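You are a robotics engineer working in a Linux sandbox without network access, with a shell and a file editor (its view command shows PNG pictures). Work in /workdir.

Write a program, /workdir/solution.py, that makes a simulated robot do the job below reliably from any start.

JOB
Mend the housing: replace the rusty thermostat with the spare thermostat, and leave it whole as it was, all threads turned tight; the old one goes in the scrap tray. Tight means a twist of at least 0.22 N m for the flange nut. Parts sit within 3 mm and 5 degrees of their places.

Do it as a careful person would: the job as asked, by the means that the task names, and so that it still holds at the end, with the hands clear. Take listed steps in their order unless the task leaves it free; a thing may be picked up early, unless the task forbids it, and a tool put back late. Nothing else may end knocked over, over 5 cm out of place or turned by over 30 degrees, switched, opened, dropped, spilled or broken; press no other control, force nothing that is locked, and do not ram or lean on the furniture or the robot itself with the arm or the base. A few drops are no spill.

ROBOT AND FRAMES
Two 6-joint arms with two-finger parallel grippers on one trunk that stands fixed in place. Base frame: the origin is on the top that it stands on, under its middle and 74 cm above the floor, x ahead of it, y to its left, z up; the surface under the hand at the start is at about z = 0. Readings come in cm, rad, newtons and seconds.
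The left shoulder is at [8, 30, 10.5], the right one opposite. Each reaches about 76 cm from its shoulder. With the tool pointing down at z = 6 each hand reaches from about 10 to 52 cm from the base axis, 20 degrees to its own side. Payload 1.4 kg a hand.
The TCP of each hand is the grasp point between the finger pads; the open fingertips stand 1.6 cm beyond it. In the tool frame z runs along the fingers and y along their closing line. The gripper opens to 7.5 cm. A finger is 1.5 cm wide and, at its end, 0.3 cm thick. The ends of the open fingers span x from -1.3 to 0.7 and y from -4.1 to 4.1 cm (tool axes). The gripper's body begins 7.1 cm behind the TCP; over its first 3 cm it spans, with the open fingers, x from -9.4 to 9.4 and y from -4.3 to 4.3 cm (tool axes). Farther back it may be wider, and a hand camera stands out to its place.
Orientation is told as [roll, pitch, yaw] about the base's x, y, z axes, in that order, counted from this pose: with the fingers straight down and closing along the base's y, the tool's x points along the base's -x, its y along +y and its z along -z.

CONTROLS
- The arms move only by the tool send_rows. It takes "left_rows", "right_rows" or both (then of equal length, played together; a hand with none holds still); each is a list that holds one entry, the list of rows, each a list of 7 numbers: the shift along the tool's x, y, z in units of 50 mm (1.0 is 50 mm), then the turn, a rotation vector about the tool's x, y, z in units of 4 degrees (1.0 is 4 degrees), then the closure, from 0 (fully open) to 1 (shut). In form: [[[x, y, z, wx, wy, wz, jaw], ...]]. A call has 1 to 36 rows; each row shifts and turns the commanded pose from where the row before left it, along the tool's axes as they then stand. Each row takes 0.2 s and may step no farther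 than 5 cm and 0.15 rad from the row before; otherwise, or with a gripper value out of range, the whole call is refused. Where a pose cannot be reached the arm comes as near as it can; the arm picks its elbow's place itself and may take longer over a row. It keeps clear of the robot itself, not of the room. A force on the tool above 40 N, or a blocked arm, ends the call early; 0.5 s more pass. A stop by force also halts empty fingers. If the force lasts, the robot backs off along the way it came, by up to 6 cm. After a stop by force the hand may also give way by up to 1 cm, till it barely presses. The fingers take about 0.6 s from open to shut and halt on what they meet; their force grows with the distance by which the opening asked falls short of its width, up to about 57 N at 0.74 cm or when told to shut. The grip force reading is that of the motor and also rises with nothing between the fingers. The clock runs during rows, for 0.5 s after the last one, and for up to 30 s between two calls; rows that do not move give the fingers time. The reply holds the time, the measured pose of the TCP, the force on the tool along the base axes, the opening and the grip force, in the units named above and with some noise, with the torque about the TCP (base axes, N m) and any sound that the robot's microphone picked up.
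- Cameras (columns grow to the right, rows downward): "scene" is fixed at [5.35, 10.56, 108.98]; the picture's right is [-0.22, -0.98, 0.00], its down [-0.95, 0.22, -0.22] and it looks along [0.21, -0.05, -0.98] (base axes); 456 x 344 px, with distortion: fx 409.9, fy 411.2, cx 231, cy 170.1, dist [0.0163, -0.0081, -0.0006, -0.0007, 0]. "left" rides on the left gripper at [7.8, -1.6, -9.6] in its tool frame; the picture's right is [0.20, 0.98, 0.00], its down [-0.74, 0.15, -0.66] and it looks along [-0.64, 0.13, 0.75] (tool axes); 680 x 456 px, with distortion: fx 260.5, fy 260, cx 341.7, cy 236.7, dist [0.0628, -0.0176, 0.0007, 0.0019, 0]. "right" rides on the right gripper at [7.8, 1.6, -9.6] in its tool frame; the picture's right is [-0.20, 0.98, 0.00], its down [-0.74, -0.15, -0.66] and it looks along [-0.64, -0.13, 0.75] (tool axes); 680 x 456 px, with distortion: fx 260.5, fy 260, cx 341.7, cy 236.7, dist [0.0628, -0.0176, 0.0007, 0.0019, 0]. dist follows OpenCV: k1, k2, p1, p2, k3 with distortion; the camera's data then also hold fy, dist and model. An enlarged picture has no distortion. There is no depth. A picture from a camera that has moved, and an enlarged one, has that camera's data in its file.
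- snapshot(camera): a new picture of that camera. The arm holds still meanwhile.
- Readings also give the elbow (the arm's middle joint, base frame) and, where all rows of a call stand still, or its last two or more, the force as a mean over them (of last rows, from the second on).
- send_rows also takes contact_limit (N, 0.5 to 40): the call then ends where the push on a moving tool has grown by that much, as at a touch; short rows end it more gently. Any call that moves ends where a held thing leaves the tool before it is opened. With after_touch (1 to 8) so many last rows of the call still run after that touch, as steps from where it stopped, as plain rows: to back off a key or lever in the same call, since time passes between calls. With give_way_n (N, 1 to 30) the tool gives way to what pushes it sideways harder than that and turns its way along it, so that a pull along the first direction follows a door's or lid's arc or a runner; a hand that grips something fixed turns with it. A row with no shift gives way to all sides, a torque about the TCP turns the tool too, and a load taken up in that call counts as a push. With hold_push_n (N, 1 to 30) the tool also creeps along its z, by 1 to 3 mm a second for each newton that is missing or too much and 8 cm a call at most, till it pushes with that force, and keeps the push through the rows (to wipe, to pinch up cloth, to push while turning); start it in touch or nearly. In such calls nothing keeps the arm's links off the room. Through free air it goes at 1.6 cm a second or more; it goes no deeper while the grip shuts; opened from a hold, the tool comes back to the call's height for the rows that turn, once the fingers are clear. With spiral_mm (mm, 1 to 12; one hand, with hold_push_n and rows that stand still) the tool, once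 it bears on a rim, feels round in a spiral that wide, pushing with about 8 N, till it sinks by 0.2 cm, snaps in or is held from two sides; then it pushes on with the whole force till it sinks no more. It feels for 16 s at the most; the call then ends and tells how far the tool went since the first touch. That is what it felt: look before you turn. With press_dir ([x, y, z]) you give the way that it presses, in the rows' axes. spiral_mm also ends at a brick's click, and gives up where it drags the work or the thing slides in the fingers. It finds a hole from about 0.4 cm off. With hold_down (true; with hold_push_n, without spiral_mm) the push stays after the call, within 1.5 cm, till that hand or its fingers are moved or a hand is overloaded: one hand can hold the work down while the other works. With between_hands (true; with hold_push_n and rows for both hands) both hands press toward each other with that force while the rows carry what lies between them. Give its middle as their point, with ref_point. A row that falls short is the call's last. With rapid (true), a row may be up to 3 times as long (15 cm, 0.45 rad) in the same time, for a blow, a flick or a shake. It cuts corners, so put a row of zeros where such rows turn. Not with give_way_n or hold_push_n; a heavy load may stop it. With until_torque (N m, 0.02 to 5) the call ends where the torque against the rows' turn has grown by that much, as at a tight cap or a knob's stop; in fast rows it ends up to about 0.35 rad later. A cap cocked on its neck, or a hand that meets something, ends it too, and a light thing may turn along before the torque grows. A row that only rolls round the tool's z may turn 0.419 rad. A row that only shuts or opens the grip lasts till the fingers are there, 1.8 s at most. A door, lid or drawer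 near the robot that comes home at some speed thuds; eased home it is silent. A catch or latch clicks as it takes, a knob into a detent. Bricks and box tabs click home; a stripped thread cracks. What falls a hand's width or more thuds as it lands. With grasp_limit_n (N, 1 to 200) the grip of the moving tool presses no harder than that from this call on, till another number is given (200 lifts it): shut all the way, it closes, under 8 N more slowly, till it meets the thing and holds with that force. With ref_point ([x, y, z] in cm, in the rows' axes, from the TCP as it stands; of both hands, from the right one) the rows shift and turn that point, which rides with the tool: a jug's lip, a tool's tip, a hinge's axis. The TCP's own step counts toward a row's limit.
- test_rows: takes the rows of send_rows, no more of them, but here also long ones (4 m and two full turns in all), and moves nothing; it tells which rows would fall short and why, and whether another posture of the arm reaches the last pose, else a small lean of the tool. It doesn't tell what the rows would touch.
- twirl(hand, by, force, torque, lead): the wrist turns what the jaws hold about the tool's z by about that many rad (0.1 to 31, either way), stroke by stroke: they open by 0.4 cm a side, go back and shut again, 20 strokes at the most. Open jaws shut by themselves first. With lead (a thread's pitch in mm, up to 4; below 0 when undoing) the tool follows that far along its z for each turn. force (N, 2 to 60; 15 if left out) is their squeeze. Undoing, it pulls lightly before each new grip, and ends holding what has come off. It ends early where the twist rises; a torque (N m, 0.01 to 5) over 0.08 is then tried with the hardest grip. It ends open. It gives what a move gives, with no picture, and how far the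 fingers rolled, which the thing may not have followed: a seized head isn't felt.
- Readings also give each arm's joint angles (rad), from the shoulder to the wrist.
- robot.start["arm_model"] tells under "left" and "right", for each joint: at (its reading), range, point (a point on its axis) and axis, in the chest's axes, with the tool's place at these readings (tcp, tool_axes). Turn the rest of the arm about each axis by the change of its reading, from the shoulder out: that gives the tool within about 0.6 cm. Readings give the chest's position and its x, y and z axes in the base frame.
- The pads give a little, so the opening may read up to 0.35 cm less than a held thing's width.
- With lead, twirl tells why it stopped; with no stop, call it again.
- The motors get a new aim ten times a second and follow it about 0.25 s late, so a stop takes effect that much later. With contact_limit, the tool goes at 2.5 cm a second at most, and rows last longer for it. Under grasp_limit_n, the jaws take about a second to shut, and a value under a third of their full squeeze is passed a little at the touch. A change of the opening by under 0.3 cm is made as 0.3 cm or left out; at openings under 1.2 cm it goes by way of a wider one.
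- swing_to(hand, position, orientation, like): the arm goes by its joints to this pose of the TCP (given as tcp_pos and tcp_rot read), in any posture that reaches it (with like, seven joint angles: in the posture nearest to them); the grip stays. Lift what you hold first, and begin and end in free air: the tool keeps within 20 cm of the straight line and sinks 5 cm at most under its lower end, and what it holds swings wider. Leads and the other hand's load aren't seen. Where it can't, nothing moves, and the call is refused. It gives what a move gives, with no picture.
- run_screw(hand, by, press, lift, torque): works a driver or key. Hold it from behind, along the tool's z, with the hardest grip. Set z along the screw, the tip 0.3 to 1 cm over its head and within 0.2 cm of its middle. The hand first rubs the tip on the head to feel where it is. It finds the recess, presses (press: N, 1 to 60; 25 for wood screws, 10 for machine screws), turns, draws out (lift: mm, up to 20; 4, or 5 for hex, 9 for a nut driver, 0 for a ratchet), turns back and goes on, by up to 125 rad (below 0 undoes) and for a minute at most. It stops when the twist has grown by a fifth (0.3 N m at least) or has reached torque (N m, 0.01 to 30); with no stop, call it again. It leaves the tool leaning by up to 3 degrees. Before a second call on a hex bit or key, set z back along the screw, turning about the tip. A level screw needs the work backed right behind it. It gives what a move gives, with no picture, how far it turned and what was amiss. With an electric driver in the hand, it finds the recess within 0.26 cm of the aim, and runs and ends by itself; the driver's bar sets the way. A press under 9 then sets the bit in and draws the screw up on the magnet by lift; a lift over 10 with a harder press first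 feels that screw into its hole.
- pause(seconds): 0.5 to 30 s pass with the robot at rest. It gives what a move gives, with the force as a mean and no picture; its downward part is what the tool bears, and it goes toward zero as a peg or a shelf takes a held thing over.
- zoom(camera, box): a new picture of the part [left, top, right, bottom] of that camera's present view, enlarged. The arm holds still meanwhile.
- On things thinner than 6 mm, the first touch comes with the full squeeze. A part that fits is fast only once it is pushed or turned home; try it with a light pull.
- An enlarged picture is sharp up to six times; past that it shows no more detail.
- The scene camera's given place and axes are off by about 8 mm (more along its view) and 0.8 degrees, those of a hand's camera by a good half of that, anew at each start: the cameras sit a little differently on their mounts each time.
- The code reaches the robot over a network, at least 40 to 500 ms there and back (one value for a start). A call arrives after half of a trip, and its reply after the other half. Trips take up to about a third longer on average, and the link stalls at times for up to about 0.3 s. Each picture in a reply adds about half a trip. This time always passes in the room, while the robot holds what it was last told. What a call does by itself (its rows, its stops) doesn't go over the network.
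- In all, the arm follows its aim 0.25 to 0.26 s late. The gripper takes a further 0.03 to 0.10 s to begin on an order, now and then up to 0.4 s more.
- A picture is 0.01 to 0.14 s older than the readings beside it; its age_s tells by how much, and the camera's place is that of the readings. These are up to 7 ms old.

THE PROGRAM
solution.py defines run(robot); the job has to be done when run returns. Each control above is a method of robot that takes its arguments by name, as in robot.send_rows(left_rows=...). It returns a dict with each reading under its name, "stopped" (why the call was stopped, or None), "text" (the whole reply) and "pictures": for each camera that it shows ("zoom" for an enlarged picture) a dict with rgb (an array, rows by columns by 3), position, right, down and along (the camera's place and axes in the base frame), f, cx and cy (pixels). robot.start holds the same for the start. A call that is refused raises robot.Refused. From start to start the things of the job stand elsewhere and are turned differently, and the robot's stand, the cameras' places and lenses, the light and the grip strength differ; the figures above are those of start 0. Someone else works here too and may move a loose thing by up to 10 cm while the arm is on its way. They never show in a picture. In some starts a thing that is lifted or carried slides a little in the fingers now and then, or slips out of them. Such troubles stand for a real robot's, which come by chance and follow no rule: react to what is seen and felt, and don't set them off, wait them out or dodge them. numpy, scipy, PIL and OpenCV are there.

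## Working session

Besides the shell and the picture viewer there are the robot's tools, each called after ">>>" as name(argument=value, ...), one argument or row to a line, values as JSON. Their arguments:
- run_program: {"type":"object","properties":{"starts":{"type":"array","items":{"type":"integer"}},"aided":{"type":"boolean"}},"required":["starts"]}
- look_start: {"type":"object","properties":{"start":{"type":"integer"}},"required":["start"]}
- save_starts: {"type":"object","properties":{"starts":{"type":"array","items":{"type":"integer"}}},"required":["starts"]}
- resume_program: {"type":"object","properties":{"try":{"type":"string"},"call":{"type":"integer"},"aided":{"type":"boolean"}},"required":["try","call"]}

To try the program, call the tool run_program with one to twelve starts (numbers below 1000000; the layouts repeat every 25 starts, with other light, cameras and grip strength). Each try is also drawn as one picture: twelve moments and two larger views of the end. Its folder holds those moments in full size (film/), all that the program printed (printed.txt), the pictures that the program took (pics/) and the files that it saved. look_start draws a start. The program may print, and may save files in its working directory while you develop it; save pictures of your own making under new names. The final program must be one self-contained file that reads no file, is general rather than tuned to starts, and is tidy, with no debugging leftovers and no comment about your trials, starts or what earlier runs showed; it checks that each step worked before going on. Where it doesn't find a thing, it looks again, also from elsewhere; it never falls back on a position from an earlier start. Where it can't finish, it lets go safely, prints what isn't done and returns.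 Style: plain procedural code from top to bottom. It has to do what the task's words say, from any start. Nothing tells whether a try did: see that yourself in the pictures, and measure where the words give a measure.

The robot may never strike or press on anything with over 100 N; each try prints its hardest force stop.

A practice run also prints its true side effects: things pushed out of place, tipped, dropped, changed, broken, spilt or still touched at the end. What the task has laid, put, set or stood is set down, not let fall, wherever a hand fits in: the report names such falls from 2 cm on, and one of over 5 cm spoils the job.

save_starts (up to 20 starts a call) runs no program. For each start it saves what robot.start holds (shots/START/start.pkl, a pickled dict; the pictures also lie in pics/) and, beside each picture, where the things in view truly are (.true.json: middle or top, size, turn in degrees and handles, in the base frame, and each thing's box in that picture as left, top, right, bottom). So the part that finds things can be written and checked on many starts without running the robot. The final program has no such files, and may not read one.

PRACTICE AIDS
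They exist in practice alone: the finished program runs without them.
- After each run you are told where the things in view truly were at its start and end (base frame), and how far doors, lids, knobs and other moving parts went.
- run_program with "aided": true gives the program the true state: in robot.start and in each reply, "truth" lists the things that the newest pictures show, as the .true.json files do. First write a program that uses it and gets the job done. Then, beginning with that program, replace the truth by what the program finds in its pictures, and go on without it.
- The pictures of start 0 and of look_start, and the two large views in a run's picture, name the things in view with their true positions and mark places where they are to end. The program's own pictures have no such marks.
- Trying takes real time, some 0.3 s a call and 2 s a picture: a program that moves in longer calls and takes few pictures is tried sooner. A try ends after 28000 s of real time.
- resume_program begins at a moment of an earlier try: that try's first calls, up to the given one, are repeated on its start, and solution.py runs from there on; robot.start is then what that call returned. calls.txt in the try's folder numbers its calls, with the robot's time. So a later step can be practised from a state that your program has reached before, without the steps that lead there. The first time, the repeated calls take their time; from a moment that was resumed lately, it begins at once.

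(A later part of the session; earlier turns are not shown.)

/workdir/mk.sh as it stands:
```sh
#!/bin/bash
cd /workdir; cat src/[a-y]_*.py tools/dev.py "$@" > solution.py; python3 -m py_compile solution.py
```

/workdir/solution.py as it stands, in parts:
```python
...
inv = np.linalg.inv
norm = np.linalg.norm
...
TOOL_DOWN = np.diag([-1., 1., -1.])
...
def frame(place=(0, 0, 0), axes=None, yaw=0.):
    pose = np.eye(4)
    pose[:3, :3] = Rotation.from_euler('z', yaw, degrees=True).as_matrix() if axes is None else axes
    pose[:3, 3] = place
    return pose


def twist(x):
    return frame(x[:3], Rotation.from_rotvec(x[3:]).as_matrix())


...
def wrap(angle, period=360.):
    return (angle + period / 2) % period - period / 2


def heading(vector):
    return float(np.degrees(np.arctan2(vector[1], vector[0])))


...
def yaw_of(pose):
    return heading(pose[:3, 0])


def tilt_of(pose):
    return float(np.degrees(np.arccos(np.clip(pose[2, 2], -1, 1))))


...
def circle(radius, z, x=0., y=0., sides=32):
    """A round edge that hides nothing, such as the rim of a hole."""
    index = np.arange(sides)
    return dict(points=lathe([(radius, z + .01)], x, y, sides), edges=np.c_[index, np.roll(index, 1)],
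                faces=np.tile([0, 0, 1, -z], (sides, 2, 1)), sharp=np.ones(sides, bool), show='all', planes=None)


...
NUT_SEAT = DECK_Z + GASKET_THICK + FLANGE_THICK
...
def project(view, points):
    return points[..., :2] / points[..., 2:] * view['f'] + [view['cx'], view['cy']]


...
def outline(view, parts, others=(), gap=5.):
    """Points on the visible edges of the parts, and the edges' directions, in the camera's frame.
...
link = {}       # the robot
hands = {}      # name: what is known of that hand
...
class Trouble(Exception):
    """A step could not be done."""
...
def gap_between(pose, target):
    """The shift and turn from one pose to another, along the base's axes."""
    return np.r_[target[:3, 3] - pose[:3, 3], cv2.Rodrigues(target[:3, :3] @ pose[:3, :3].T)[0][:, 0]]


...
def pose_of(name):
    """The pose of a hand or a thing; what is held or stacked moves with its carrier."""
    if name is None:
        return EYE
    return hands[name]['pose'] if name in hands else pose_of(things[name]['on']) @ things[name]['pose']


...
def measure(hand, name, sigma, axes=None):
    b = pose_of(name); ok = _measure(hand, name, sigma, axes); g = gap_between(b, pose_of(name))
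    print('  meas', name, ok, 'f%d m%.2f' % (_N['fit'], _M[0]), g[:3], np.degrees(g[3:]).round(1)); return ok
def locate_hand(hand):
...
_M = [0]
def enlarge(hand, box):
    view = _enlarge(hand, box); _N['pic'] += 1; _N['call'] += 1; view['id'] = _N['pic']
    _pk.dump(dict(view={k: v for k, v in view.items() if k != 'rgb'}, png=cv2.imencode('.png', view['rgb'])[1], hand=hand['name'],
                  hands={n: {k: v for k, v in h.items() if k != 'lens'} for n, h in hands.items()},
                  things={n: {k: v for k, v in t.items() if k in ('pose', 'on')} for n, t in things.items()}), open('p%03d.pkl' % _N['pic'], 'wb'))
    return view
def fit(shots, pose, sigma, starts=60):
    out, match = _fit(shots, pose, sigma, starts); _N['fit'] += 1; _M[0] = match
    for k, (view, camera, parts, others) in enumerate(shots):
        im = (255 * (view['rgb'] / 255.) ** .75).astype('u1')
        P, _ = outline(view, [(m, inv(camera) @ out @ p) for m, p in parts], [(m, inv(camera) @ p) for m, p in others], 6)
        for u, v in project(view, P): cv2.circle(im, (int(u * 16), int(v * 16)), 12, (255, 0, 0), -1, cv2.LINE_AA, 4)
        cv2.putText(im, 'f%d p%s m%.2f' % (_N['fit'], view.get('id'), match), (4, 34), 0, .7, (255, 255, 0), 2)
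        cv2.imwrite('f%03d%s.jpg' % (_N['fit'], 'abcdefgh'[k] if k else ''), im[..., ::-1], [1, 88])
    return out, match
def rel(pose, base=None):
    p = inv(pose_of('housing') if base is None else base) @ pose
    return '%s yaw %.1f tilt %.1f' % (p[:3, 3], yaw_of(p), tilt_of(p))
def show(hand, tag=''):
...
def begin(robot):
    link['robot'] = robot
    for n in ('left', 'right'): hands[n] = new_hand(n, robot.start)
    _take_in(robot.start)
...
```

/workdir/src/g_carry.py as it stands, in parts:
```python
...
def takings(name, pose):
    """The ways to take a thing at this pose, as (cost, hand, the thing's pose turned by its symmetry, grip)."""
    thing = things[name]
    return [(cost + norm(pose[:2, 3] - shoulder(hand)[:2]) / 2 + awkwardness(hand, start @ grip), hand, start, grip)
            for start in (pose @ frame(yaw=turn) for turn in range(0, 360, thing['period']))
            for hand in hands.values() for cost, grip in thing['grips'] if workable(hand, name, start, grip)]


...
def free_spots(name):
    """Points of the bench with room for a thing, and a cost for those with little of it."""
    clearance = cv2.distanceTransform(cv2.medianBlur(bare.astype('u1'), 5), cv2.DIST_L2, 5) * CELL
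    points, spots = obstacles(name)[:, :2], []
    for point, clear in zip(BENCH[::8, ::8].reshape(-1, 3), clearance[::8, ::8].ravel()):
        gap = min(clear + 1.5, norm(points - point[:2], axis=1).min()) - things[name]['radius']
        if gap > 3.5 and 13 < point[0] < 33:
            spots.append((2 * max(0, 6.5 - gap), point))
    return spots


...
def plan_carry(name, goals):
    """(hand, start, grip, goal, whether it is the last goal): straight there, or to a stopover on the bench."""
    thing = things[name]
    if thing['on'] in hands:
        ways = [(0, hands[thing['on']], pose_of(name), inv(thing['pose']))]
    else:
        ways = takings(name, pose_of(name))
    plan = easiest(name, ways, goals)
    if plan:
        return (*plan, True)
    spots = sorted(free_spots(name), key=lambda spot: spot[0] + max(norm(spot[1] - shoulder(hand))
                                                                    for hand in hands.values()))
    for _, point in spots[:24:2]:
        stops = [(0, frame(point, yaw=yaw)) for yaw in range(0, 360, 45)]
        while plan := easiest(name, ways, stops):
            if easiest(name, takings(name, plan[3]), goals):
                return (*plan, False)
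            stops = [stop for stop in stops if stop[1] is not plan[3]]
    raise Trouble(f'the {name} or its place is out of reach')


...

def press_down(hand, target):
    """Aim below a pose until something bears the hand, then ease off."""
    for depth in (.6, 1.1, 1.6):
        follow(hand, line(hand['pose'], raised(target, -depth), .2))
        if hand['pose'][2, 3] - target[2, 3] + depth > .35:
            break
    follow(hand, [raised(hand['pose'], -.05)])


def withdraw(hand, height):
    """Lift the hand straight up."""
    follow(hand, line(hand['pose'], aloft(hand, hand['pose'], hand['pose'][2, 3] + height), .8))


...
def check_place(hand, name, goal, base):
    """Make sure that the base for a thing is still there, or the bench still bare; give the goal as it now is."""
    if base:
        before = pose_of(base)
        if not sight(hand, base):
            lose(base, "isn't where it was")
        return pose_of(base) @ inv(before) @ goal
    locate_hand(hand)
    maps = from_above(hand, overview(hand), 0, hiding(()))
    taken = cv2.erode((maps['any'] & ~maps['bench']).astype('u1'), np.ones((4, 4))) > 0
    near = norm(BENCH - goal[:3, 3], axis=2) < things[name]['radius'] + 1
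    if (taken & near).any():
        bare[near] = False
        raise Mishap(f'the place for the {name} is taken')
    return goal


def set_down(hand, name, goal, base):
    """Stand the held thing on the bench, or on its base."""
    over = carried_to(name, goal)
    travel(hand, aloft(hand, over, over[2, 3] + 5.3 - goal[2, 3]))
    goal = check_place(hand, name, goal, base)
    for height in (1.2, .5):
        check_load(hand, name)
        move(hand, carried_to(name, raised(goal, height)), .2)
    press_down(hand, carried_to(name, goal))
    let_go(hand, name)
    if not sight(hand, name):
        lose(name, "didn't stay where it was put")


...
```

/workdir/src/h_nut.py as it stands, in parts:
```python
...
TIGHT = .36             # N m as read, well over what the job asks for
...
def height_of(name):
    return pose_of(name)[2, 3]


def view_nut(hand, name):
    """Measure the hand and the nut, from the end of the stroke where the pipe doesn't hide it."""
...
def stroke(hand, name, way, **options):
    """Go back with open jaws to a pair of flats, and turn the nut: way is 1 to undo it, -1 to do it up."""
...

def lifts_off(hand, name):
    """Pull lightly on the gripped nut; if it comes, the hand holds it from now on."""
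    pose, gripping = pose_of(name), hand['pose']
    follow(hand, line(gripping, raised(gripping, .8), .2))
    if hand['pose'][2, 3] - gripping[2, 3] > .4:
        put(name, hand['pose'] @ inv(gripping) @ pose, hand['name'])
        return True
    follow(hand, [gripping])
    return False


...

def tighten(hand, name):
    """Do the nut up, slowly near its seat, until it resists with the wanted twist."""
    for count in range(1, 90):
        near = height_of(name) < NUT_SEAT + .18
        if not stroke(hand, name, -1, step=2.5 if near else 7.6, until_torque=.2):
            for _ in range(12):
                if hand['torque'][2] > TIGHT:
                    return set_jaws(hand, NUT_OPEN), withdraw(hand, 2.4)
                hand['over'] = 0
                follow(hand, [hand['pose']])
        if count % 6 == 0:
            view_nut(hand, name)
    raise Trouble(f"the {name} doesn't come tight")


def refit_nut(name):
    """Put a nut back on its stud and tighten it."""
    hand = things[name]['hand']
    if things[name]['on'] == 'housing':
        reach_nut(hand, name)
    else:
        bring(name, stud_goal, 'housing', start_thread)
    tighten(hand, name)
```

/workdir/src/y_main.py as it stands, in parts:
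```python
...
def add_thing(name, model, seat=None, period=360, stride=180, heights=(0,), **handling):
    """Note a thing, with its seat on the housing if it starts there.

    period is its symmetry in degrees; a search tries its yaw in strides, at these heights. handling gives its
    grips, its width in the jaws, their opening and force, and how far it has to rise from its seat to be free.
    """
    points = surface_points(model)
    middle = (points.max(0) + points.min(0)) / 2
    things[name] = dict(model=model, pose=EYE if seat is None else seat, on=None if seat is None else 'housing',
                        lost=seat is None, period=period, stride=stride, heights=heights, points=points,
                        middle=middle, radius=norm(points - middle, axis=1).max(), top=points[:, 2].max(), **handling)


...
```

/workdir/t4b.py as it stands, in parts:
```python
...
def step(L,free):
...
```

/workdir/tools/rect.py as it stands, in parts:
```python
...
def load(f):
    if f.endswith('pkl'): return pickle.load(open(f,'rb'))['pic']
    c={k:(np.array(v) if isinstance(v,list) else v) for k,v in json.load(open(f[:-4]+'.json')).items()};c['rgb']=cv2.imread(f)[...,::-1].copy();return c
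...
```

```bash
                  rise=DECK_Z - THERMOSTAT_SEAT + .3)
    add_thing('spare thermostat', thermostat_model('steel', 'brass'), **bridge)
    add_thing('old thermostat', thermostat_model('rust', 'rust'), frame((0, 0, THERMOSTAT_SEAT), yaw=90), **bridge)


def rest_goals(name):
    return [(0, pose_of('gasket rest') @ frame((0, 0, REST_TOP), yaw=yaw)) for yaw in (0, 180)]


def tray_goals(name):
    return [(abs(x) * 2, pose_of('tray') @ frame((x, 0, TRAY_FLOOR), yaw=yaw))
            for x in (0, 2, -2) for yaw in range(0, 360, 20)]


def seat_goals(name):
    height, yaws = {'spare thermostat': (THERMOSTAT_SEAT, (90, -90)), 'gasket': (DECK_Z, (0, 180)),
                    'elbow': (DECK_Z + GASKET_THICK, (0,))}[name]
    return [(abs(yaw), pose_of('housing') @ frame((0, 0, height), yaw=yaw)) for yaw in yaws]


def recover():
    """After a mishap, let go of what isn't properly held and lift the hand clear."""
    hand = hands.get(link['working'])
    if hand is None:
        return
    load = load_of(hand)
    if load:
        try:
            check_load(hand, load)
        except Mishap:
            put(load, pose_of(load))
            things[load]['lost'] = True
    if not load_of(hand):
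        set_jaws(hand, min(max(hand['width'] + .8, NUT_OPEN), FULL_WIDTH))
    withdraw(hand, 3)


def persist(step, *arguments):
    """Do a step, going on from where it stands after each mishap."""
    for attempt in range(6):
        try:
            if attempt:
                recover()
            return step(*arguments)
        except Mishap as mishap:
            print('Trying again:', mishap)
    raise Trouble('it went wrong too often')


def clear_away():
    """Set down whatever is still held, and take both hands clear."""
    for hand in hands.values():
        try:
            if load_of(hand):
                persist(bring, load_of(hand), bench_goals)
            go_home(hand)
        except Trouble as trouble:
            print(f"The {hand['name']} hand stays where it is: {trouble}.")


STEPS = [('find the housing and the parts', survey),
         ('take off the right nut', undo_nut, 'right nut'),
         ('take off the left nut', undo_nut, 'left nut'),
         ('take off the elbow', bring, 'elbow', bench_goals),
         ('lay the gasket on its rest', bring, 'gasket', rest_goals, 'gasket rest'),
         ('put the old thermostat in the tray', bring, 'old thermostat', tray_goals, 'tray'),
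         ('fit the spare thermostat', bring, 'spare thermostat', seat_goals, 'housing'),
         ('fit the gasket', bring, 'gasket', seat_goals, 'housing'),
         ('fit the elbow', bring, 'elbow', seat_goals, 'housing'),
         ('fit and tighten the left nut', refit_nut, 'left nut'),
         ('fit and tighten the right nut', refit_nut, 'right nut'),
         ('check that the left nut is still tight', refit_nut, 'left nut')]


def run(robot):
    begin(robot)
    for index, (_, *step) in enumerate(STEPS):
        try:
            persist(*step)
        except (Trouble, robot.Refused) as trouble:
            print(f"Stopping: {trouble}. Not done: {'; '.join(text for text, *_ in STEPS[index:])}.")
            break
    else:
        print('The thermostat is replaced and both nuts are tight.')
    clear_away()
E
grep -n "turn 0\|turn 1 \|turn 2 \|turn 3 \|turn 10" runs/015_start0/printed.txt runs/015_start22/printed.txt runs/015_start19/printed.txt | head -30; python3 - <<'E'
import json,glob,numpy as np
for n in range(25):
    T={}
    for f in glob.glob('/workdir/shots/%d/pics/*.true.json'%n):
        for t in json.load(open(f))['things']:T[t['name']]=t
    l=T.get('leaflet')
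    if l:
        a=np.radians(l['yaw']);R=np.array([[np.cos(a),-np.sin(a)],[np.sin(a),np.cos(a)]]);c=np.array([[sx*21,sy*9.65] for sx in(1,-1) for sy in(1,-1)])@R.T+l['centre'][:2]
        c=c[np.argsort(c[:,0])][:2].round()
    print(n,T['green gasket']['centre'][:2],'leaf',c.tolist() if l else None,'spare',T.get('spare thermostat',{}).get('centre',[0,0])[:2],'tray',T.get('scrap tray',{}).get('centre',[0,0])[:2])
E
```

```text
runs/015_start0/printed.txt:13:turn 0 [ 0.09 -4.45  9.68] yaw -40.7 tilt 0.7 F [-4.1 -0.6  0.1] T [-0.06 -0.01 -0.16] w 1.2 fit 7 pic 11
runs/015_start0/printed.txt:17:turn 1 [ 0.1  -4.31  9.74] yaw -41.5 tilt 0.0 F [-0.9 -1.2 -0.4] T [-0.07  0.05 -0.07] w 1.2 fit 9 pic 13
runs/015_start0/printed.txt:18:turn 2 [ 0.18 -4.44  9.77] yaw -41.8 tilt 0.5 F [-3.6 -1.4 -0.2] T [-0.09  0.   -0.05] w 1.2 fit 9 pic 13
runs/015_start0/printed.txt:19:turn 3 [ 0.07 -4.38  9.83] yaw -40.3 tilt 0.1 F [-2.8 -1.9  1.2] T [ 0.06 -0.01 -0.05] w 1.2 fit 9 pic 13
runs/015_start0/printed.txt:29:turn 10 [ 0.07 -4.29  9.98] yaw -40.4 tilt 0.1 F [-1.9 -2.  -0.4] T [-0.08  0.03 -0.09] w 1.2 fit 11 pic 15
runs/015_start0/printed.txt:91:turn 0 [-0.07  3.96  9.64] yaw 119.7 tilt 0.8 F [5.  3.7 0.8] T [-0.04  0.12 -0.04] w 1.2 fit 27 pic 31
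runs/015_start0/printed.txt:95:turn 1 [0.01 4.   9.62] yaw 119.5 tilt 1.1 F [ 0.7 -0.9 -0.8] T [ 0.   -0.05 -0.1 ] w 1.2 fit 29 pic 33
runs/015_start0/printed.txt:96:turn 2 [-0.    4.06  9.63] yaw 119.6 tilt 1.0 F [4.6 3.1 2.4] T [-0.03  0.02 -0.02] w 1.2 fit 29 pic 33
runs/015_start0/printed.txt:97:turn 3 [0.04 3.99 9.72] yaw 119.9 tilt 1.2 F [8.6 6.1 2. ] T [-0.19  0.23 -0.03] w 1.2 fit 29 pic 33
runs/015_start0/printed.txt:107:turn 10 [0.03 4.06 9.74] yaw 119.6 tilt 1.4 F [2.1 2.4 4.2] T [-0.01  0.14 -0.08] w 1.2 fit 31 pic 35
runs/015_start22/printed.txt:13:turn 0 [ 0.18 -4.38  9.66] yaw -18.6 tilt 0.2 F [-7.2 -5.3  0.3] T [ 0.14 -0.14 -0.08] w 1.2 fit 7 pic 11
runs/015_start22/printed.txt:17:turn 1 [ 0.36 -4.44  9.79] yaw -18.7 tilt 0.4 F [-3.  -2.7  0.3] T [-0.04  0.15 -0.11] w 1.2 fit 9 pic 13
runs/015_start22/printed.txt:18:turn 2 [ 0.32 -4.36  9.81] yaw -18.6 tilt 0.2 F [ 2.5  0.3 -0.5] T [ 0.1  -0.03  0.01] w 1.2 fit 9 pic 13
runs/015_start22/printed.txt:19:turn 3 [ 0.37 -4.4   9.77] yaw -18.4 tilt 0.4 F [ 1.2  0.9 -0.7] T [ 0.01  0.06 -0.08] w 1.2 fit 9 pic 13
runs/015_start22/printed.txt:29:turn 10 [ 0.17 -4.39  9.88] yaw -18.6 tilt 0.4 F [-2.5 -2.2  0.3] T [ 0.06  0.08 -0.05] w 1.2 fit 11 pic 15
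runs/015_start22/printed.txt:84:turn 0 [0.13 4.52 9.91] yaw 79.7 tilt 0.5 F [ 4.1 -2.3  2.8] T [ 0.06 -0.02 -0.12] w 1.2 fit 27 pic 31
runs/015_start22/printed.txt:88:turn 1 [0.04 4.63 9.84] yaw 79.7 tilt 0.4 F [ 4.1 -1.7  1.9] T [-0.06 -0.05 -0.09] w 1.2 fit 29 pic 33
runs/015_start22/printed.txt:89:turn 2 [-0.02  4.52  9.74] yaw 79.3 tilt 0.1 F [ 1.5  1.4 -0.1] T [ 0.   -0.02 -0.11] w 1.2 fit 29 pic 33
runs/015_start22/printed.txt:90:turn 3 [-0.02  4.5   9.78] yaw 79.5 tilt 0.1 F [ 6.3 -2.7  2. ] T [ 0.16  0.13 -0.09] w 1.2 fit 29 pic 33
runs/015_start22/printed.txt:100:turn 10 [0.04 4.46 9.91] yaw 79.6 tilt 0.1 F [ 5.3 -1.7  1.5] T [-0.1   0.08 -0.11] w 1.2 fit 31 pic 35
runs/015_start19/printed.txt:13:turn 0 [ 0.3  -4.48  9.75] yaw -30.8 tilt 0.5 F [-1.3 -2.6  0.2] T [ 0.01  0.08 -0.08] w 1.19 fit 7 pic 11
runs/015_start19/printed.txt:17:turn 1 [ 0.24 -4.46  9.81] yaw -30.4 tilt 0.3 F [-4.1 -2.7 -0.4] T [ 0.03 -0.03 -0.08] w 1.19 fit 9 pic 13
runs/015_start19/printed.txt:18:turn 2 [ 0.28 -4.41  9.81] yaw -30.3 tilt 0.3 F [5.1 1.9 2.5] T [-0.1   0.1  -0.08] w 1.19 fit 9 pic 13
runs/015_start19/printed.txt:19:turn 3 [ 0.27 -4.49  9.78] yaw -30.4 tilt 0.3 F [-4.7 -3.8 -0.3] T [-0.06 -0.13 -0.04] w 1.19 fit 9 pic 13
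runs/015_start19/printed.txt:29:turn 10 [ 0.37 -4.49  9.89] yaw -30.6 tilt 0.7 F [-0.9 -0.2 -0.4] T [-0.15  0.15 -0.09] w 1.19 fit 11 pic 15
runs/015_start19/printed.txt:84:turn 0 [-0.06  4.43  9.51] yaw 147.8 tilt 0.4 F [3.4 5.8 3.3] T [-0.02  0.02 -0.09] w 1.51 fit 27 pic 31
runs/015_start19/printed.txt:88:turn 1 [0.14 4.37 9.47] yaw 147.3 tilt 0.5 F [ 0.   0.  -1.4] T [ 0.01 -0.12 -0.04] w 1.48 fit 29 pic 33
runs/015_start19/printed.txt:89:turn 2 [0.43 4.21 9.64] yaw 147.5 tilt 1.0 F [5.5 5.3 3.5] T [-0.07 -0.08 -0.07] w 1.22 fit 29 pic 33
runs/015_start19/printed.txt:90:turn 3 [0.35 4.31 9.67] yaw 147.5 tilt 0.6 F [4.2 5.3 2.2] T [-0.01 -0.01 -0.08] w 1.22 fit 29 pic 33
runs/015_start19/printed.txt:100:turn 10 [0.33 4.33 9.85] yaw 147.5 tilt 1.0 F [4.1 5.6 3. ] T [-0.13  0.13 -0.07] w 1.22 fit 31 pic 35
0 [34.0, -11.0] leaf [[50.0, -39.0], [57.0, 3.0]] spare [15.3, -3.8] tray [26.8, 20.5]
1 [34.0, -11.0] leaf [[54.0, -36.0], [60.0, 5.0]] spare [21.2, -9.1] tray [26.3, 20.5]
2 [34.0, -11.0] leaf [[49.0, -0.0], [57.0, -41.0]] spare [31.8, -0.8] tray [27.9, 21.6]
3 [34.0, -16.0] leaf [[58.0, 12.0], [60.0, -30.0]] spare [14.8, -3.4] tray [27.6, 22.2]
4 [34.0, -16.0] leaf [[50.0, -8.0], [61.0, -49.0]] spare [23.5, -13.2] tray [29.7, 17.6]
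5 [34.0, -11.0] leaf [[50.0, -25.0], [59.0, 17.0]] spare [18.9, -8.2] tray [27.3, 21.3]
6 [34.0, -11.0] leaf [[47.0, 2.0], [56.0, -39.0]] spare [19.7, -11.9] tray [29.9, 27.0]
7 [29.0, -11.0] leaf [[44.0, -29.0], [47.0, 13.0]] spare [14.6, 2.5] tray [25.4, 23.4]
8 [34.0, -11.0] leaf [[46.0, -30.0], [59.0, 10.0]] spare [20.8, -4.8] tray [28.0, 23.5]
9 [34.0, -21.0] leaf [[47.0, -48.0], [59.0, -7.0]] spare [38.0, -3.6] tray [27.8, 16.6]
10 [34.0, -21.0] leaf [[44.0, -9.0], [47.0, -51.0]] spare [35.4, -9.7] tray [14.7, 7.0]
11 [34.0, -11.0] leaf [[58.0, -0.0], [58.0, -42.0]] spare [18.6, -8.7] tray [29.4, 22.7]
12 [34.0, -11.0] leaf [[54.0, 15.0], [60.0, -27.0]] spare [19.6, -6.7] tray [28.0, 20.3]
13 [29.0, -16.0] leaf [[41.0, 16.0], [44.0, -26.0]] spare [19.7, -20.1] tray [22.5, 21.0]
14 [34.0, -11.0] leaf [[46.0, -43.0], [54.0, -2.0]] spare [21.8, -2.7] tray [26.3, 21.0]
15 [34.0, -1.0] leaf [[55.0, -15.0], [58.0, 27.0]] spare [20.9, -5.8] tray [30.6, 37.4]
16 [34.0, -21.0] leaf [[43.0, -48.0], [52.0, -7.0]] spare [13.2, -15.8] tray [30.9, 16.7]
17 [34.0, -16.0] leaf [[49.0, -44.0], [54.0, -2.0]] spare [20.2, -18.4] tray [15.4, 12.6]
18 [34.0, -1.0] leaf [[47.0, 9.0], [54.0, -33.0]] spare [17.8, 9.1] tray [28.7, 36.5]
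19 [34.0, -6.0] leaf [[48.0, 3.0], [59.0, -37.0]] spare [19.3, 4.7] tray [31.0, 25.0]
20 [34.0, -16.0] leaf [[51.0, 13.0], [61.0, -28.0]] spare [20.6, -13.1] tray [15.1, 7.1]
21 [34.0, -11.0] leaf [[48.0, 5.0], [61.0, -35.0]] spare [22.4, -14.2] tray [29.1, 21.9]
22 [34.0, -1.0] leaf [[48.0, -14.0], [52.0, 27.0]] spare [22.3, -1.8] tray [31.1, 31.8]
23 [29.0, -11.0] leaf [[43.0, -38.0], [51.0, 3.0]] spare [13.6, -10.5] tray [21.3, 22.2]
24 [34.0, -21.0] leaf [[50.0, -34.0], [57.0, 8.0]] spare [20.8, -12.2] tray [25.3, 16.2]
```

```bash
cd /workdir && python3 - <<'E'
s=open('src/h_nut.py').read()
a=s.index('def tighten(');b=s.index('def refit_nut')
s=s[:a]+'''def wind_up(hand, name):
    """Twist the gripped nut harder by small steps; tell whether it resists with the wanted twist."""
    first = things[name]['first']
    for yaw in np.arange(first + wrap(heading(-hand['pose'][:3, 0]) - first) - 1, first - 4, -1):
        turn_nut(hand, name, yaw)
        if hand['torque'][2] > TIGHT:
            return True
    return False


def tighten(hand, name):
    """Do the nut up, slowly near its seat, until it is tight."""
    for count in range(1, 80):
        near = height_of(name) < NUT_SEAT + .18
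        if not stroke(hand, name, -1, step=2.5 if near else 7.6, until_torque=.15) and wind_up(hand, name):
            view_nut(hand, name)
            withdraw(hand, 2.4)
            if height_of(name) > NUT_SEAT + .2:
                raise Trouble(f'the {name} binds above its seat')
            return
        if count % 6 == 0:
            view_nut(hand, name)
    raise Trouble(f"the {name} doesn't come tight")


'''+s[b:]
open('src/h_nut.py','w').write(s)
s=open('src/g_carry.py').read()
s=s.replace("if gap > 3.5 and 13 < point[0] < 33:","if gap > 3.5 and 13 < point[0] < pose_of('housing')[0, 3]:")
open('src/g_carry.py','w').write(s)
E
cat > tools/dev.py <<'E'


# ================= development only =================
import pickle as _pk, time as _tm, traceback as _tb
np.set_printoptions(precision=2, suppress=True, linewidth=170)
say = print
def print(*a, **k):
    with open('log.txt', 'a') as f: say('%4d %4.0f' % (_N['call'], _N['t']), *a, file=f, **k)
    if str(a[0]).startswith(('Trying', 'Stopping', 'The ')): say('%d t%.0f' % (_N['call'], _N['t']), *a)
_N = dict(fit=0, pic=0, call=-1, t=0); _M = [0]; RESUME = None; LAST = 99
def wrapped(f):
    old = globals()[f.__name__]
    return lambda *a, **k: f(old, *a, **k)
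@wrapped
def take_in(old, r):
    _N['call'] += 1; _N['t'] = r['t']
    if r.get('stopped') or 'out of reach' in r['text']: print('STOP', r['stopped'], [l for l in r['text'].split('\n') if 'reach' in l])
    for l in r['text'].split('\n'):
        if any(w in l.lower() for w in ('sound', 'heard', 'thud', 'click', 'crack')): print('SOUND', l)
    return old(r)
@wrapped
def measure(old, hand, name, sigma, axes=None):
    b = pose_of(name); ok = old(hand, name, sigma, axes); g = gap_between(b, pose_of(name))
    print('  meas', name, ok, 'f%d m%.2f' % (_N['fit'], _M[0]), g[:3], np.degrees(g[3:]).round(1), '->', rel(pose_of(name))); return ok
@wrapped
def locate_hand(old, hand):
    b = hand['pose']; n = _N['fit']; ok = old(hand); g = gap_between(b, hand['pose'])
    if n != _N['fit']: print('  loc', hand['name'], ok, 'f%d m%.2f' % (_N['fit'], _M[0]), g[:3], np.degrees(g[3:]).round(1))
    return ok
def _state():
    return dict(hands={n: {k: v for k, v in h.items() if k != 'lens'} for n, h in hands.items()}, working=link['working'],
                things={n: {k: (v['name'] if k == 'hand' else v) for k, v in t.items() if k in KEEP} for n, t in things.items()})
KEEP = ('pose', 'on', 'lost', 'first', 'hand', 'bias')
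@wrapped
def enlarge(old, hand, box):
    view = old(hand, box); _N['pic'] += 1; _N['call'] += 1; view['id'] = _N['pic']
    _pk.dump(dict(view={k: v for k, v in view.items() if k != 'rgb'}, png=cv2.imencode('.jpg', view['rgb'], [1, 95])[1], hand=hand['name'], **_state()), open('p%03d.pkl' % _N['pic'], 'wb'))
    return view
@wrapped
def fit(old, shots, pose, sigma, starts=60):
    out, match = old(shots, pose, sigma, starts); _N['fit'] += 1; _M[0] = match
    for k, (view, camera, parts, others) in enumerate(shots):
        im = (255 * (view['rgb'] / 255.) ** .75).astype('u1')
        P, _ = outline(view, [(m, inv(camera) @ out @ p) for m, p in parts], [(m, inv(camera) @ p) for m, p in others], 6)
        for u, v in project(view, P): cv2.circle(im, (int(u * 16), int(v * 16)), 12, (255, 0, 0), -1, cv2.LINE_AA, 4)
        cv2.putText(im, 'f%d p%s m%.2f' % (_N['fit'], view.get('id'), match), (4, 34), 0, .7, (255, 255, 0), 2)
        cv2.imwrite('f%03d%s.jpg' % (_N['fit'], 'abcdefgh'[k] if k else ''), im[..., ::-1], [1, 80])
    return out, match
def rel(pose, base=None):
    p = inv(pose_of('housing') if base is None else base) @ pose
    return '%s yaw %.1f tilt %.1f' % (p[:3, 3], yaw_of(p), tilt_of(p))
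def show(hand, tag=''):
    print(tag, hand['name'][0], rel(hand['pose'] @ frame(axes=TOOL_DOWN)), 'F', hand['force'].round(1), 'T', hand['torque'], 'w', hand['width'])
def checkpoint(tag):
    _pk.dump(dict(_state(), bare=np.packbits(bare), step=_N.get('step'), N=dict(_N), lens={n: dict(h['lens'], rgb=h['lens']['rgb'].shape) for n, h in hands.items()}), open('s%04d.pkl' % _N['call'], 'wb'))
    print('CHECK', tag)
def restore(robot, path):
    global new_hand, take_in
    d = _pk.load(open(path, 'rb')); keep = take_in
    new_hand = lambda n, s: dict(d['hands'][n], lens=dict(d['lens'][n], rgb=np.zeros(d['lens'][n]['rgb'], 'u1'))); take_in = lambda r: r
    begin(robot); take_in = keep
    for n, t in d['things'].items(): things[n].update({k: hands[v] if k == 'hand' else v for k, v in t.items()})
    bare[:] = np.unpackbits(d['bare'])[:bare.size].reshape(bare.shape); link['working'] = d['working']; _N.update(d['N'])
    return d['step']
@wrapped
def spot(old, hand, view, name):
    n = _N['fit']; p = old(hand, view, name)
    if _N['fit'] > n: print('spot', name, 'f%d-%d' % (n + 1, _N['fit']), None if p is None else (p[:3, 3], round(yaw_of(p))))
    return p
@wrapped
def plan_carry(old, name, goals):
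    t = _tm.process_time(); p = old(name, goals)
    print('plan', name, p[0]['name'], 'tool', rel(p[1] @ p[2] @ frame(axes=TOOL_DOWN)), 'goal', p[3][:3, 3], round(yaw_of(p[3])), p[4], '%.1fs' % (_tm.process_time() - t)); return p
@wrapped
def turn_nut(old, hand, name, end, *a, **k):
    try: return old(hand, name, end, *a, **k)
    finally: show(hand, 'turn to %.0f z%.2f' % (end - yaw_of(pose_of('housing')), height_of(name)))
def _traced(fname, check=False):
    old = globals()[fname]
    def new(hand, *a, **k):
        if check: checkpoint(fname)
        r = old(hand, *a, **k); show(hand, fname + (' %s' % r if r is not None else '')); return r
    globals()[fname] = new
for _f in ('press_down', 'let_go', 'lifts_off', 'line_up', 'travel', 'move'): _traced(_f)
for _f in ('pick', 'insert', 'tighten', 'set_down'): _traced(_f, True)
@wrapped
def persist(old, step, *a):
    checkpoint('STEP %s %s' % (step.__name__, a[:1])); _N['step'] += 0
    r = old(step, *a); _N['step'] += 1; return r
_run = run
def run(robot):
    global begin
    try:
        _N['step'] = restore(robot, RESUME) if RESUME else 0
        if RESUME: begin = lambda r: None
        STEPS[:] = STEPS[_N['step']:LAST + 1]
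        _run(robot)
    except Exception:
        print(_tb.format_exc()); say(_tb.format_exc()[-400:])
E
cat > tools/fake.py <<'E'
"""A kinematic stand-in for the robot, to catch slips in the code before a real try."""
import pickle,json,glob,sys,os,numpy as np
from scipy.spatial.transform import Rotation as Rot
D=np.diag([-1.,1,-1])
class Fake:
    Refused=ValueError
    def __init__(s,n):
        s.start=pickle.load(open('/workdir/shots/%d/start.pkl'%n,'rb'));T={}
        for f in glob.glob('/workdir/shots/%d/pics/*.true.json'%n):
            for t in json.load(open(f))['things']:T[t['name']]=t
        s.T=T;s.P={};s.M={};s.w={'left':7.5,'right':7.5};s.t=0;s.torque=0
        for h in s.w:
            P=np.eye(4);P[:3,3]=s.start[h+'_tcp_pos'];P[:3,:3]=Rot.from_euler('xyz',s.start[h+'_tcp_rot']).as_matrix()@D;s.P[h]=P
            c=s.start['pictures'][h];C=np.eye(4);C[:3,:]=np.c_[c['right'],c['down'],c['along'],c['position']];s.M[h]=np.linalg.inv(P)@C
    def send_rows(s,**k):
        for h in s.w:
            for r in k.get(h+'_rows',[[]])[0]:
                r=np.array(r);assert np.linalg.norm(r[:3])<=1 and np.radians(np.linalg.norm(r[3:6])*4)<=.15 and 0<=r[6]<=1
                T=np.eye(4);T[:3,3]=r[:3]*5;T[:3,:3]=Rot.from_rotvec(np.radians(r[3:6]*4)).as_matrix();s.P[h]=s.P[h]@T;s.w[h]=max(1.2,7.5*(1-r[6]));s.t+=.2
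        s.t+=.8;o=dict(t=round(s.t,1),stopped=None,text='')
        for h in s.w:o.update({h+'_tcp_pos':s.P[h][:3,3],h+'_tcp_rot':Rot.from_matrix(s.P[h][:3,:3]@D).as_euler('xyz'),h+'_width':s.w[h],h+'_contact_force':[0,0,0],h+'_torque':[0,0,.5]})
        if 'until_torque' in k and any(t['on']=='housing' and t['pose'][2,3]<7.8 and t.get('hand') and np.linalg.norm(t['hand']['pose'][:2,3]-G['pose_of'](n)[:2,3])<1 for n,t in G['things'].items()):o['stopped']='torque'
        return o
    def swing_to(s,hand,position,orientation,like=None):
        P=np.eye(4);P[:3,3]=position;P[:3,:3]=Rot.from_euler('xyz',orientation).as_matrix()@D;s.P[hand]=P
        return s.send_rows()
    def zoom(s,camera,box):
        c=dict(s.start['pictures'][camera])
        if camera!='scene':C=s.P[camera]@s.M[camera];c.update(right=C[:3,0],down=C[:3,1],along=C[:3,2],position=C[:3,3])
        return dict(pictures=dict(zoom=c))
if __name__=='__main__':
    os.makedirs('/tmp/fake/'+sys.argv[1],exist_ok=True);os.chdir('/tmp/fake/'+sys.argv[1]);os.system('rm -f *')
    G={};exec(compile(open('/workdir/solution.py').read(),'solution.py','exec'),G);R=Fake(int(sys.argv[1]));frame=G['frame']
    G['fit']=lambda shots,pose,sigma,starts=60:(pose,.8)
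    G['check_load']=lambda h,n:True
    G['_pk']=type('x',(),dict(dump=staticmethod(lambda *a:0)))
    def spot(h,v,n):
        k={'housing':'green gasket','tray':'scrap tray'}.get(n,n);t=R.T.get(k) or dict(centre=np.array(R.T['green gasket']['centre'])+(-8,-20,0),yaw=-90)
        return frame(np.array(t['centre'])*[1,1,0],yaw=t['yaw']+90*(n in('housing','gasket rest')))
    G['spot']=spot;B=G['BENCH'];free=(np.abs(B[...,1])<46)&(B[...,0]>12)&(B[...,0]<44)
    for t in R.T.values():
        if 'centre' in t:free&=(np.abs(G['apply'](np.linalg.inv(frame(t['centre'],yaw=t['yaw'])),B)[...,:2])>np.array(t['size'][:2])/2).any(-1)
    G['from_above']=lambda *a:dict(bench=free,any=free)
    _l=G['lifts_off'];G['lifts_off']=lambda h,n:G['height_of'](n)>8.585 and _l(h,n)
    G['run'](R)
E
./mk.sh && time python3 tools/fake.py 0 && grep -E "plan|STEP|Trace|Error" /tmp/fake/0/log.txt
```

```text
403 t481 Stopping: the elbow or its place is out of reach. Not done: take off the elbow; lay the gasket on its rest; put the old thermostat in the tray; fit the spare thermostat; fit the gasket; fit the elbow; fit and tighten the left nut; fit and tighten the right nut; check that the left nut is still tight.
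   0    0 CHECK STEP survey ()
  52   51 CHECK STEP undo_nut ('right nut',)
 214  253 plan right nut right tool [ 0.08 -4.29 11.16] yaw -31.0 tilt 0.8 goal [ 20. -14.   0.] 9 True 0.0s
 228  267 CHECK STEP undo_nut ('left nut',)
 389  467 plan left nut right tool [-0.1   4.66 11.51] yaw 120.7 tilt 0.8 goal [22. -8.  0.] 81 True 0.0s
 403  481 CHECK STEP bring ('elbow',)
real	0m8.649s
user	0m8.683s
sys	0m0.081s
```

```bash
cd /workdir && cat > /tmp/x.py <<'E'
@wrapped
def plan_carry(old,name,goals):
    if name=='elbow':say(len(takings(name,pose_of(name))),len(goals),things[name]['radius'],things[name]['middle'])
    return old(name,goals)
E
./mk.sh /tmp/x.py && python3 tools/fake.py 0 | cut -c1-200
```

```text
5 0 6.993162050472452 [1.09 0.   4.07]
403 t481 Stopping: the elbow or its place is out of reach. Not done: take off the elbow; lay the gasket on its rest; put the old thermostat in the tray; fit the spare thermostat; fit the gasket; fit t
```

```bash
cd /workdir && python3 - <<'E'
s=open('src/g_carry.py').read()
s=s.replace("""        gap = min(clear + 1.5, norm(points - point[:2], axis=1).min()) - things[name]['radius']
        if gap > 3.5 and""","""        gap = min(clear + 1, norm(points - point[:2], axis=1).min()) - things[name]['span']
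        if gap > 2.2 and""").replace("2 * max(0, 6.5 - gap)","3 * max(0, 4.5 - gap)").replace("< things[name]['radius'] + 1\n","< things[name]['span'] + 1\n")
open('src/g_carry.py','w').write(s)
s=open('src/y_main.py').read()
s=s.replace("middle=middle, radius=norm(points - middle, axis=1).max(), top=points[:, 2].max(), **handling)","middle=middle, radius=norm(points - middle, axis=1).max(), top=points[:, 2].max(),\n                        span=norm(points[:, :2], axis=1).max(), **handling)")
open('src/y_main.py','w').write(s)
E
./mk.sh && time python3 tools/fake.py 0 && grep -E "plan|STEP|Trace|Error" /tmp/fake/0/log.txt
```

```text
950 t1149 The thermostat is replaced and both nuts are tight.
   0    0 CHECK STEP survey ()
  52   51 CHECK STEP undo_nut ('right nut',)
 214  253 plan right nut right tool [ 0.08 -4.29 11.16] yaw -31.0 tilt 0.8 goal [ 32. -24.   0.] 9 True 0.0s
 229  268 CHECK STEP undo_nut ('left nut',)
 395  472 plan left nut right tool [-0.1   4.66 11.51] yaw 120.7 tilt 0.8 goal [ 22. -10.   0.] 81 True 0.0s
 409  487 CHECK STEP bring ('elbow',)
 409  487 plan elbow right tool [0.   0.   9.65] yaw 0.0 tilt 0.0 goal [ 20. -20.   0.] 40 True 0.1s
 429  506 plan elbow right tool [-0.02  0.03 12.15] yaw 0.2 tilt 0.2 goal [ 20. -20.   0.] 40 True 0.0s
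 455  530 CHECK STEP bring ('gasket',)
 455  530 plan gasket right tool [4.5  0.   7.95] yaw 0.0 tilt 0.0 goal [ 26.  -31.    1.2] 0 True 0.5s
 477  550 plan gasket right tool [ 4.5   0.01 10.74] yaw -0.2 tilt 0.2 goal [ 26.  -31.    1.2] 0 True 0.0s
 501  573 CHECK STEP bring ('old thermostat',)
 501  573 plan old thermostat right tool [ 0.   -0.55  8.86] yaw 90.0 tilt 20.0 goal [27.04 18.51  0.4 ] 57 True 3.2s
 521  593 plan old thermostat right tool [ 0.01 -0.55 12.77] yaw 90.2 tilt 20.1 goal [27.04 18.51  0.4 ] 57 True 0.3s
 534  610 CHECK STEP bring ('spare thermostat',)
 534  610 plan spare thermostat right tool [-18.7    7.2    5.25] yaw 83.0 tilt 0.0 goal [ 34.   -11.     3.47] 90 True 0.1s
 557  631 plan spare thermostat right tool [-18.69   7.23   6.4 ] yaw 83.0 tilt 0.2 goal [ 34.   -11.     3.47] 90 True 0.0s
 572  648 CHECK STEP bring ('gasket',)
 572  648 plan gasket right tool [ -3.72 -19.98   0.44] yaw -0.2 tilt 0.6 goal [ 34.  -11.    6.6] 0 True 0.1s
 595  671 plan gasket right tool [ -3.66 -19.98   1.58] yaw -0.2 tilt 0.4 goal [ 34.  -11.    6.6] 0 True 0.0s
 608  685 CHECK STEP bring ('elbow',)
 608  685 plan elbow right tool [-14.17  -9.14   0.72] yaw 40.3 tilt 0.6 goal [ 34.  -11.    6.9] 0 True 0.1s
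 634  707 plan elbow right tool [-14.12  -9.1    1.84] yaw 40.3 tilt 0.4 goal [ 34.  -11.    6.9] 0 True 0.0s
 649  723 CHECK STEP refit_nut ('left nut',)
 649  723 plan left nut right tool [-11.98   1.12  -0.09] yaw 80.4 tilt 0.0 goal [34.   -6.7   8.63] 120 True 0.1s
 675  745 plan left nut right tool [-11.95   1.18   1.05] yaw 80.4 tilt 0.2 goal [34.   -6.7   8.63] 120 True 0.0s
 822  966 CHECK STEP refit_nut ('right nut',)
 822  966 plan right nut right tool [ -1.92 -13.16   0.12] yaw -51.0 tilt 0.2 goal [ 34.   -15.3    8.63] -32 True 0.0s
 845  991 plan right nut right tool [ -1.81 -13.14   1.34] yaw -50.9 tilt 0.1 goal [ 34.   -15.3    8.63] -32 True 0.0s
 932 1126 CHECK STEP refit_nut ('left nut',)
real	0m23.362s
user	0m23.447s
sys	0m0.109s
```

```bash
cd /workdir && cat > tools/fakeall.sh <<'E'
#!/bin/bash
seq 0 24 | OMP_NUM_THREADS=1 OPENBLAS_NUM_THREADS=1 xargs -P2 -I{} sh -c 'python3 tools/fake.py {} 2>&1 | cut -c1-150 | sed "s/^/{}: /"; grep -h "plan.*False" /tmp/fake/{}/log.txt | head -1 | sed "s/^/   {}: /"'
E
chmod +x tools/fakeall.sh; time tools/fakeall.sh
```

```text
1: 959 t1160 The thermostat is replaced and both nuts are tight.
0: 950 t1149 The thermostat is replaced and both nuts are tight.
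2: 960 t1156 The thermostat is replaced and both nuts are tight.
3: 821 t963 Stopping: the right nut or its place is out of reach. Not done: fit and tighten the right nut; check that the left nut is still tight.
5: 952 t1154 The thermostat is replaced and both nuts are tight.
4: 578 t649 Trying again: the fingers don't get round the spare thermostat
4: 617 t690 Trying again: the fingers don't get round the spare thermostat
4: 656 t730 Trying again: the fingers don't get round the spare thermostat
4: 695 t771 Trying again: the fingers don't get round the spare thermostat
4: 734 t811 Trying again: the fingers don't get round the spare thermostat
4: 773 t852 Trying again: the fingers don't get round the spare thermostat
4: 773 t852 Stopping: it went wrong too often. Not done: fit the spare thermostat; fit the gasket; fit the elbow; fit and tighten the left nut; fit and t
4: 773 t852 The right hand stays where it is: the right hand has no clear way.
6: 952 t1159 The thermostat is replaced and both nuts are tight.
7: 663 t759 Stopping: the left nut or its place is out of reach. Not done: fit and tighten the left nut; fit and tighten the right nut; check that the le
8: 955 t1186 The thermostat is replaced and both nuts are tight.
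9: 1037 t1248 The thermostat is replaced and both nuts are tight.
10: 1039 t1245 The thermostat is replaced and both nuts are tight.
11: 964 t1163 The thermostat is replaced and both nuts are tight.
13: 658 t687 Stopping: the elbow or its place is out of reach. Not done: take off the elbow; lay the gasket on its rest; put the old thermostat in the tra
12: 952 t1152 The thermostat is replaced and both nuts are tight.
14: 635 t728 Stopping: the left nut or its place is out of reach. Not done: fit and tighten the left nut; fit and tighten the right nut; check that the le
15: 850 t1062 The thermostat is replaced and both nuts are tight.
16: 966 t1178 The thermostat is replaced and both nuts are tight.
17: 869 t1011 Stopping: the right nut or its place is out of reach. Not done: fit and tighten the right nut; check that the left nut is still tight.
18: 855 t1060 The thermostat is replaced and both nuts are tight.
19: 900 t1106 The thermostat is replaced and both nuts are tight.
   19:  535  630 plan gasket right tool [ -3.63 -20.01   0.61] yaw -0.2 tilt 0.6 goal [ 20. -38.   0.] 0 False 0.5s
20: 697 t758 Stopping: the left nut or its place is out of reach. Not done: fit and tighten the left nut; fit and tighten the right nut; check that the le
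21: 960 t1179 The thermostat is replaced and both nuts are tight.
22: 965 t1191 The thermostat is replaced and both nuts are tight.
24: 400 t481 Stopping: the elbow or its place is out of reach. Not done: take off the elbow; lay the gasket on its rest; put the old thermostat in the tra
23: 881 t1044 Stopping: the right nut or its place is out of reach. Not done: fit and tighten the right nut; check that the left nut is still tight.
real	4m32.120s
user	8m48.247s
sys	0m2.108s
```

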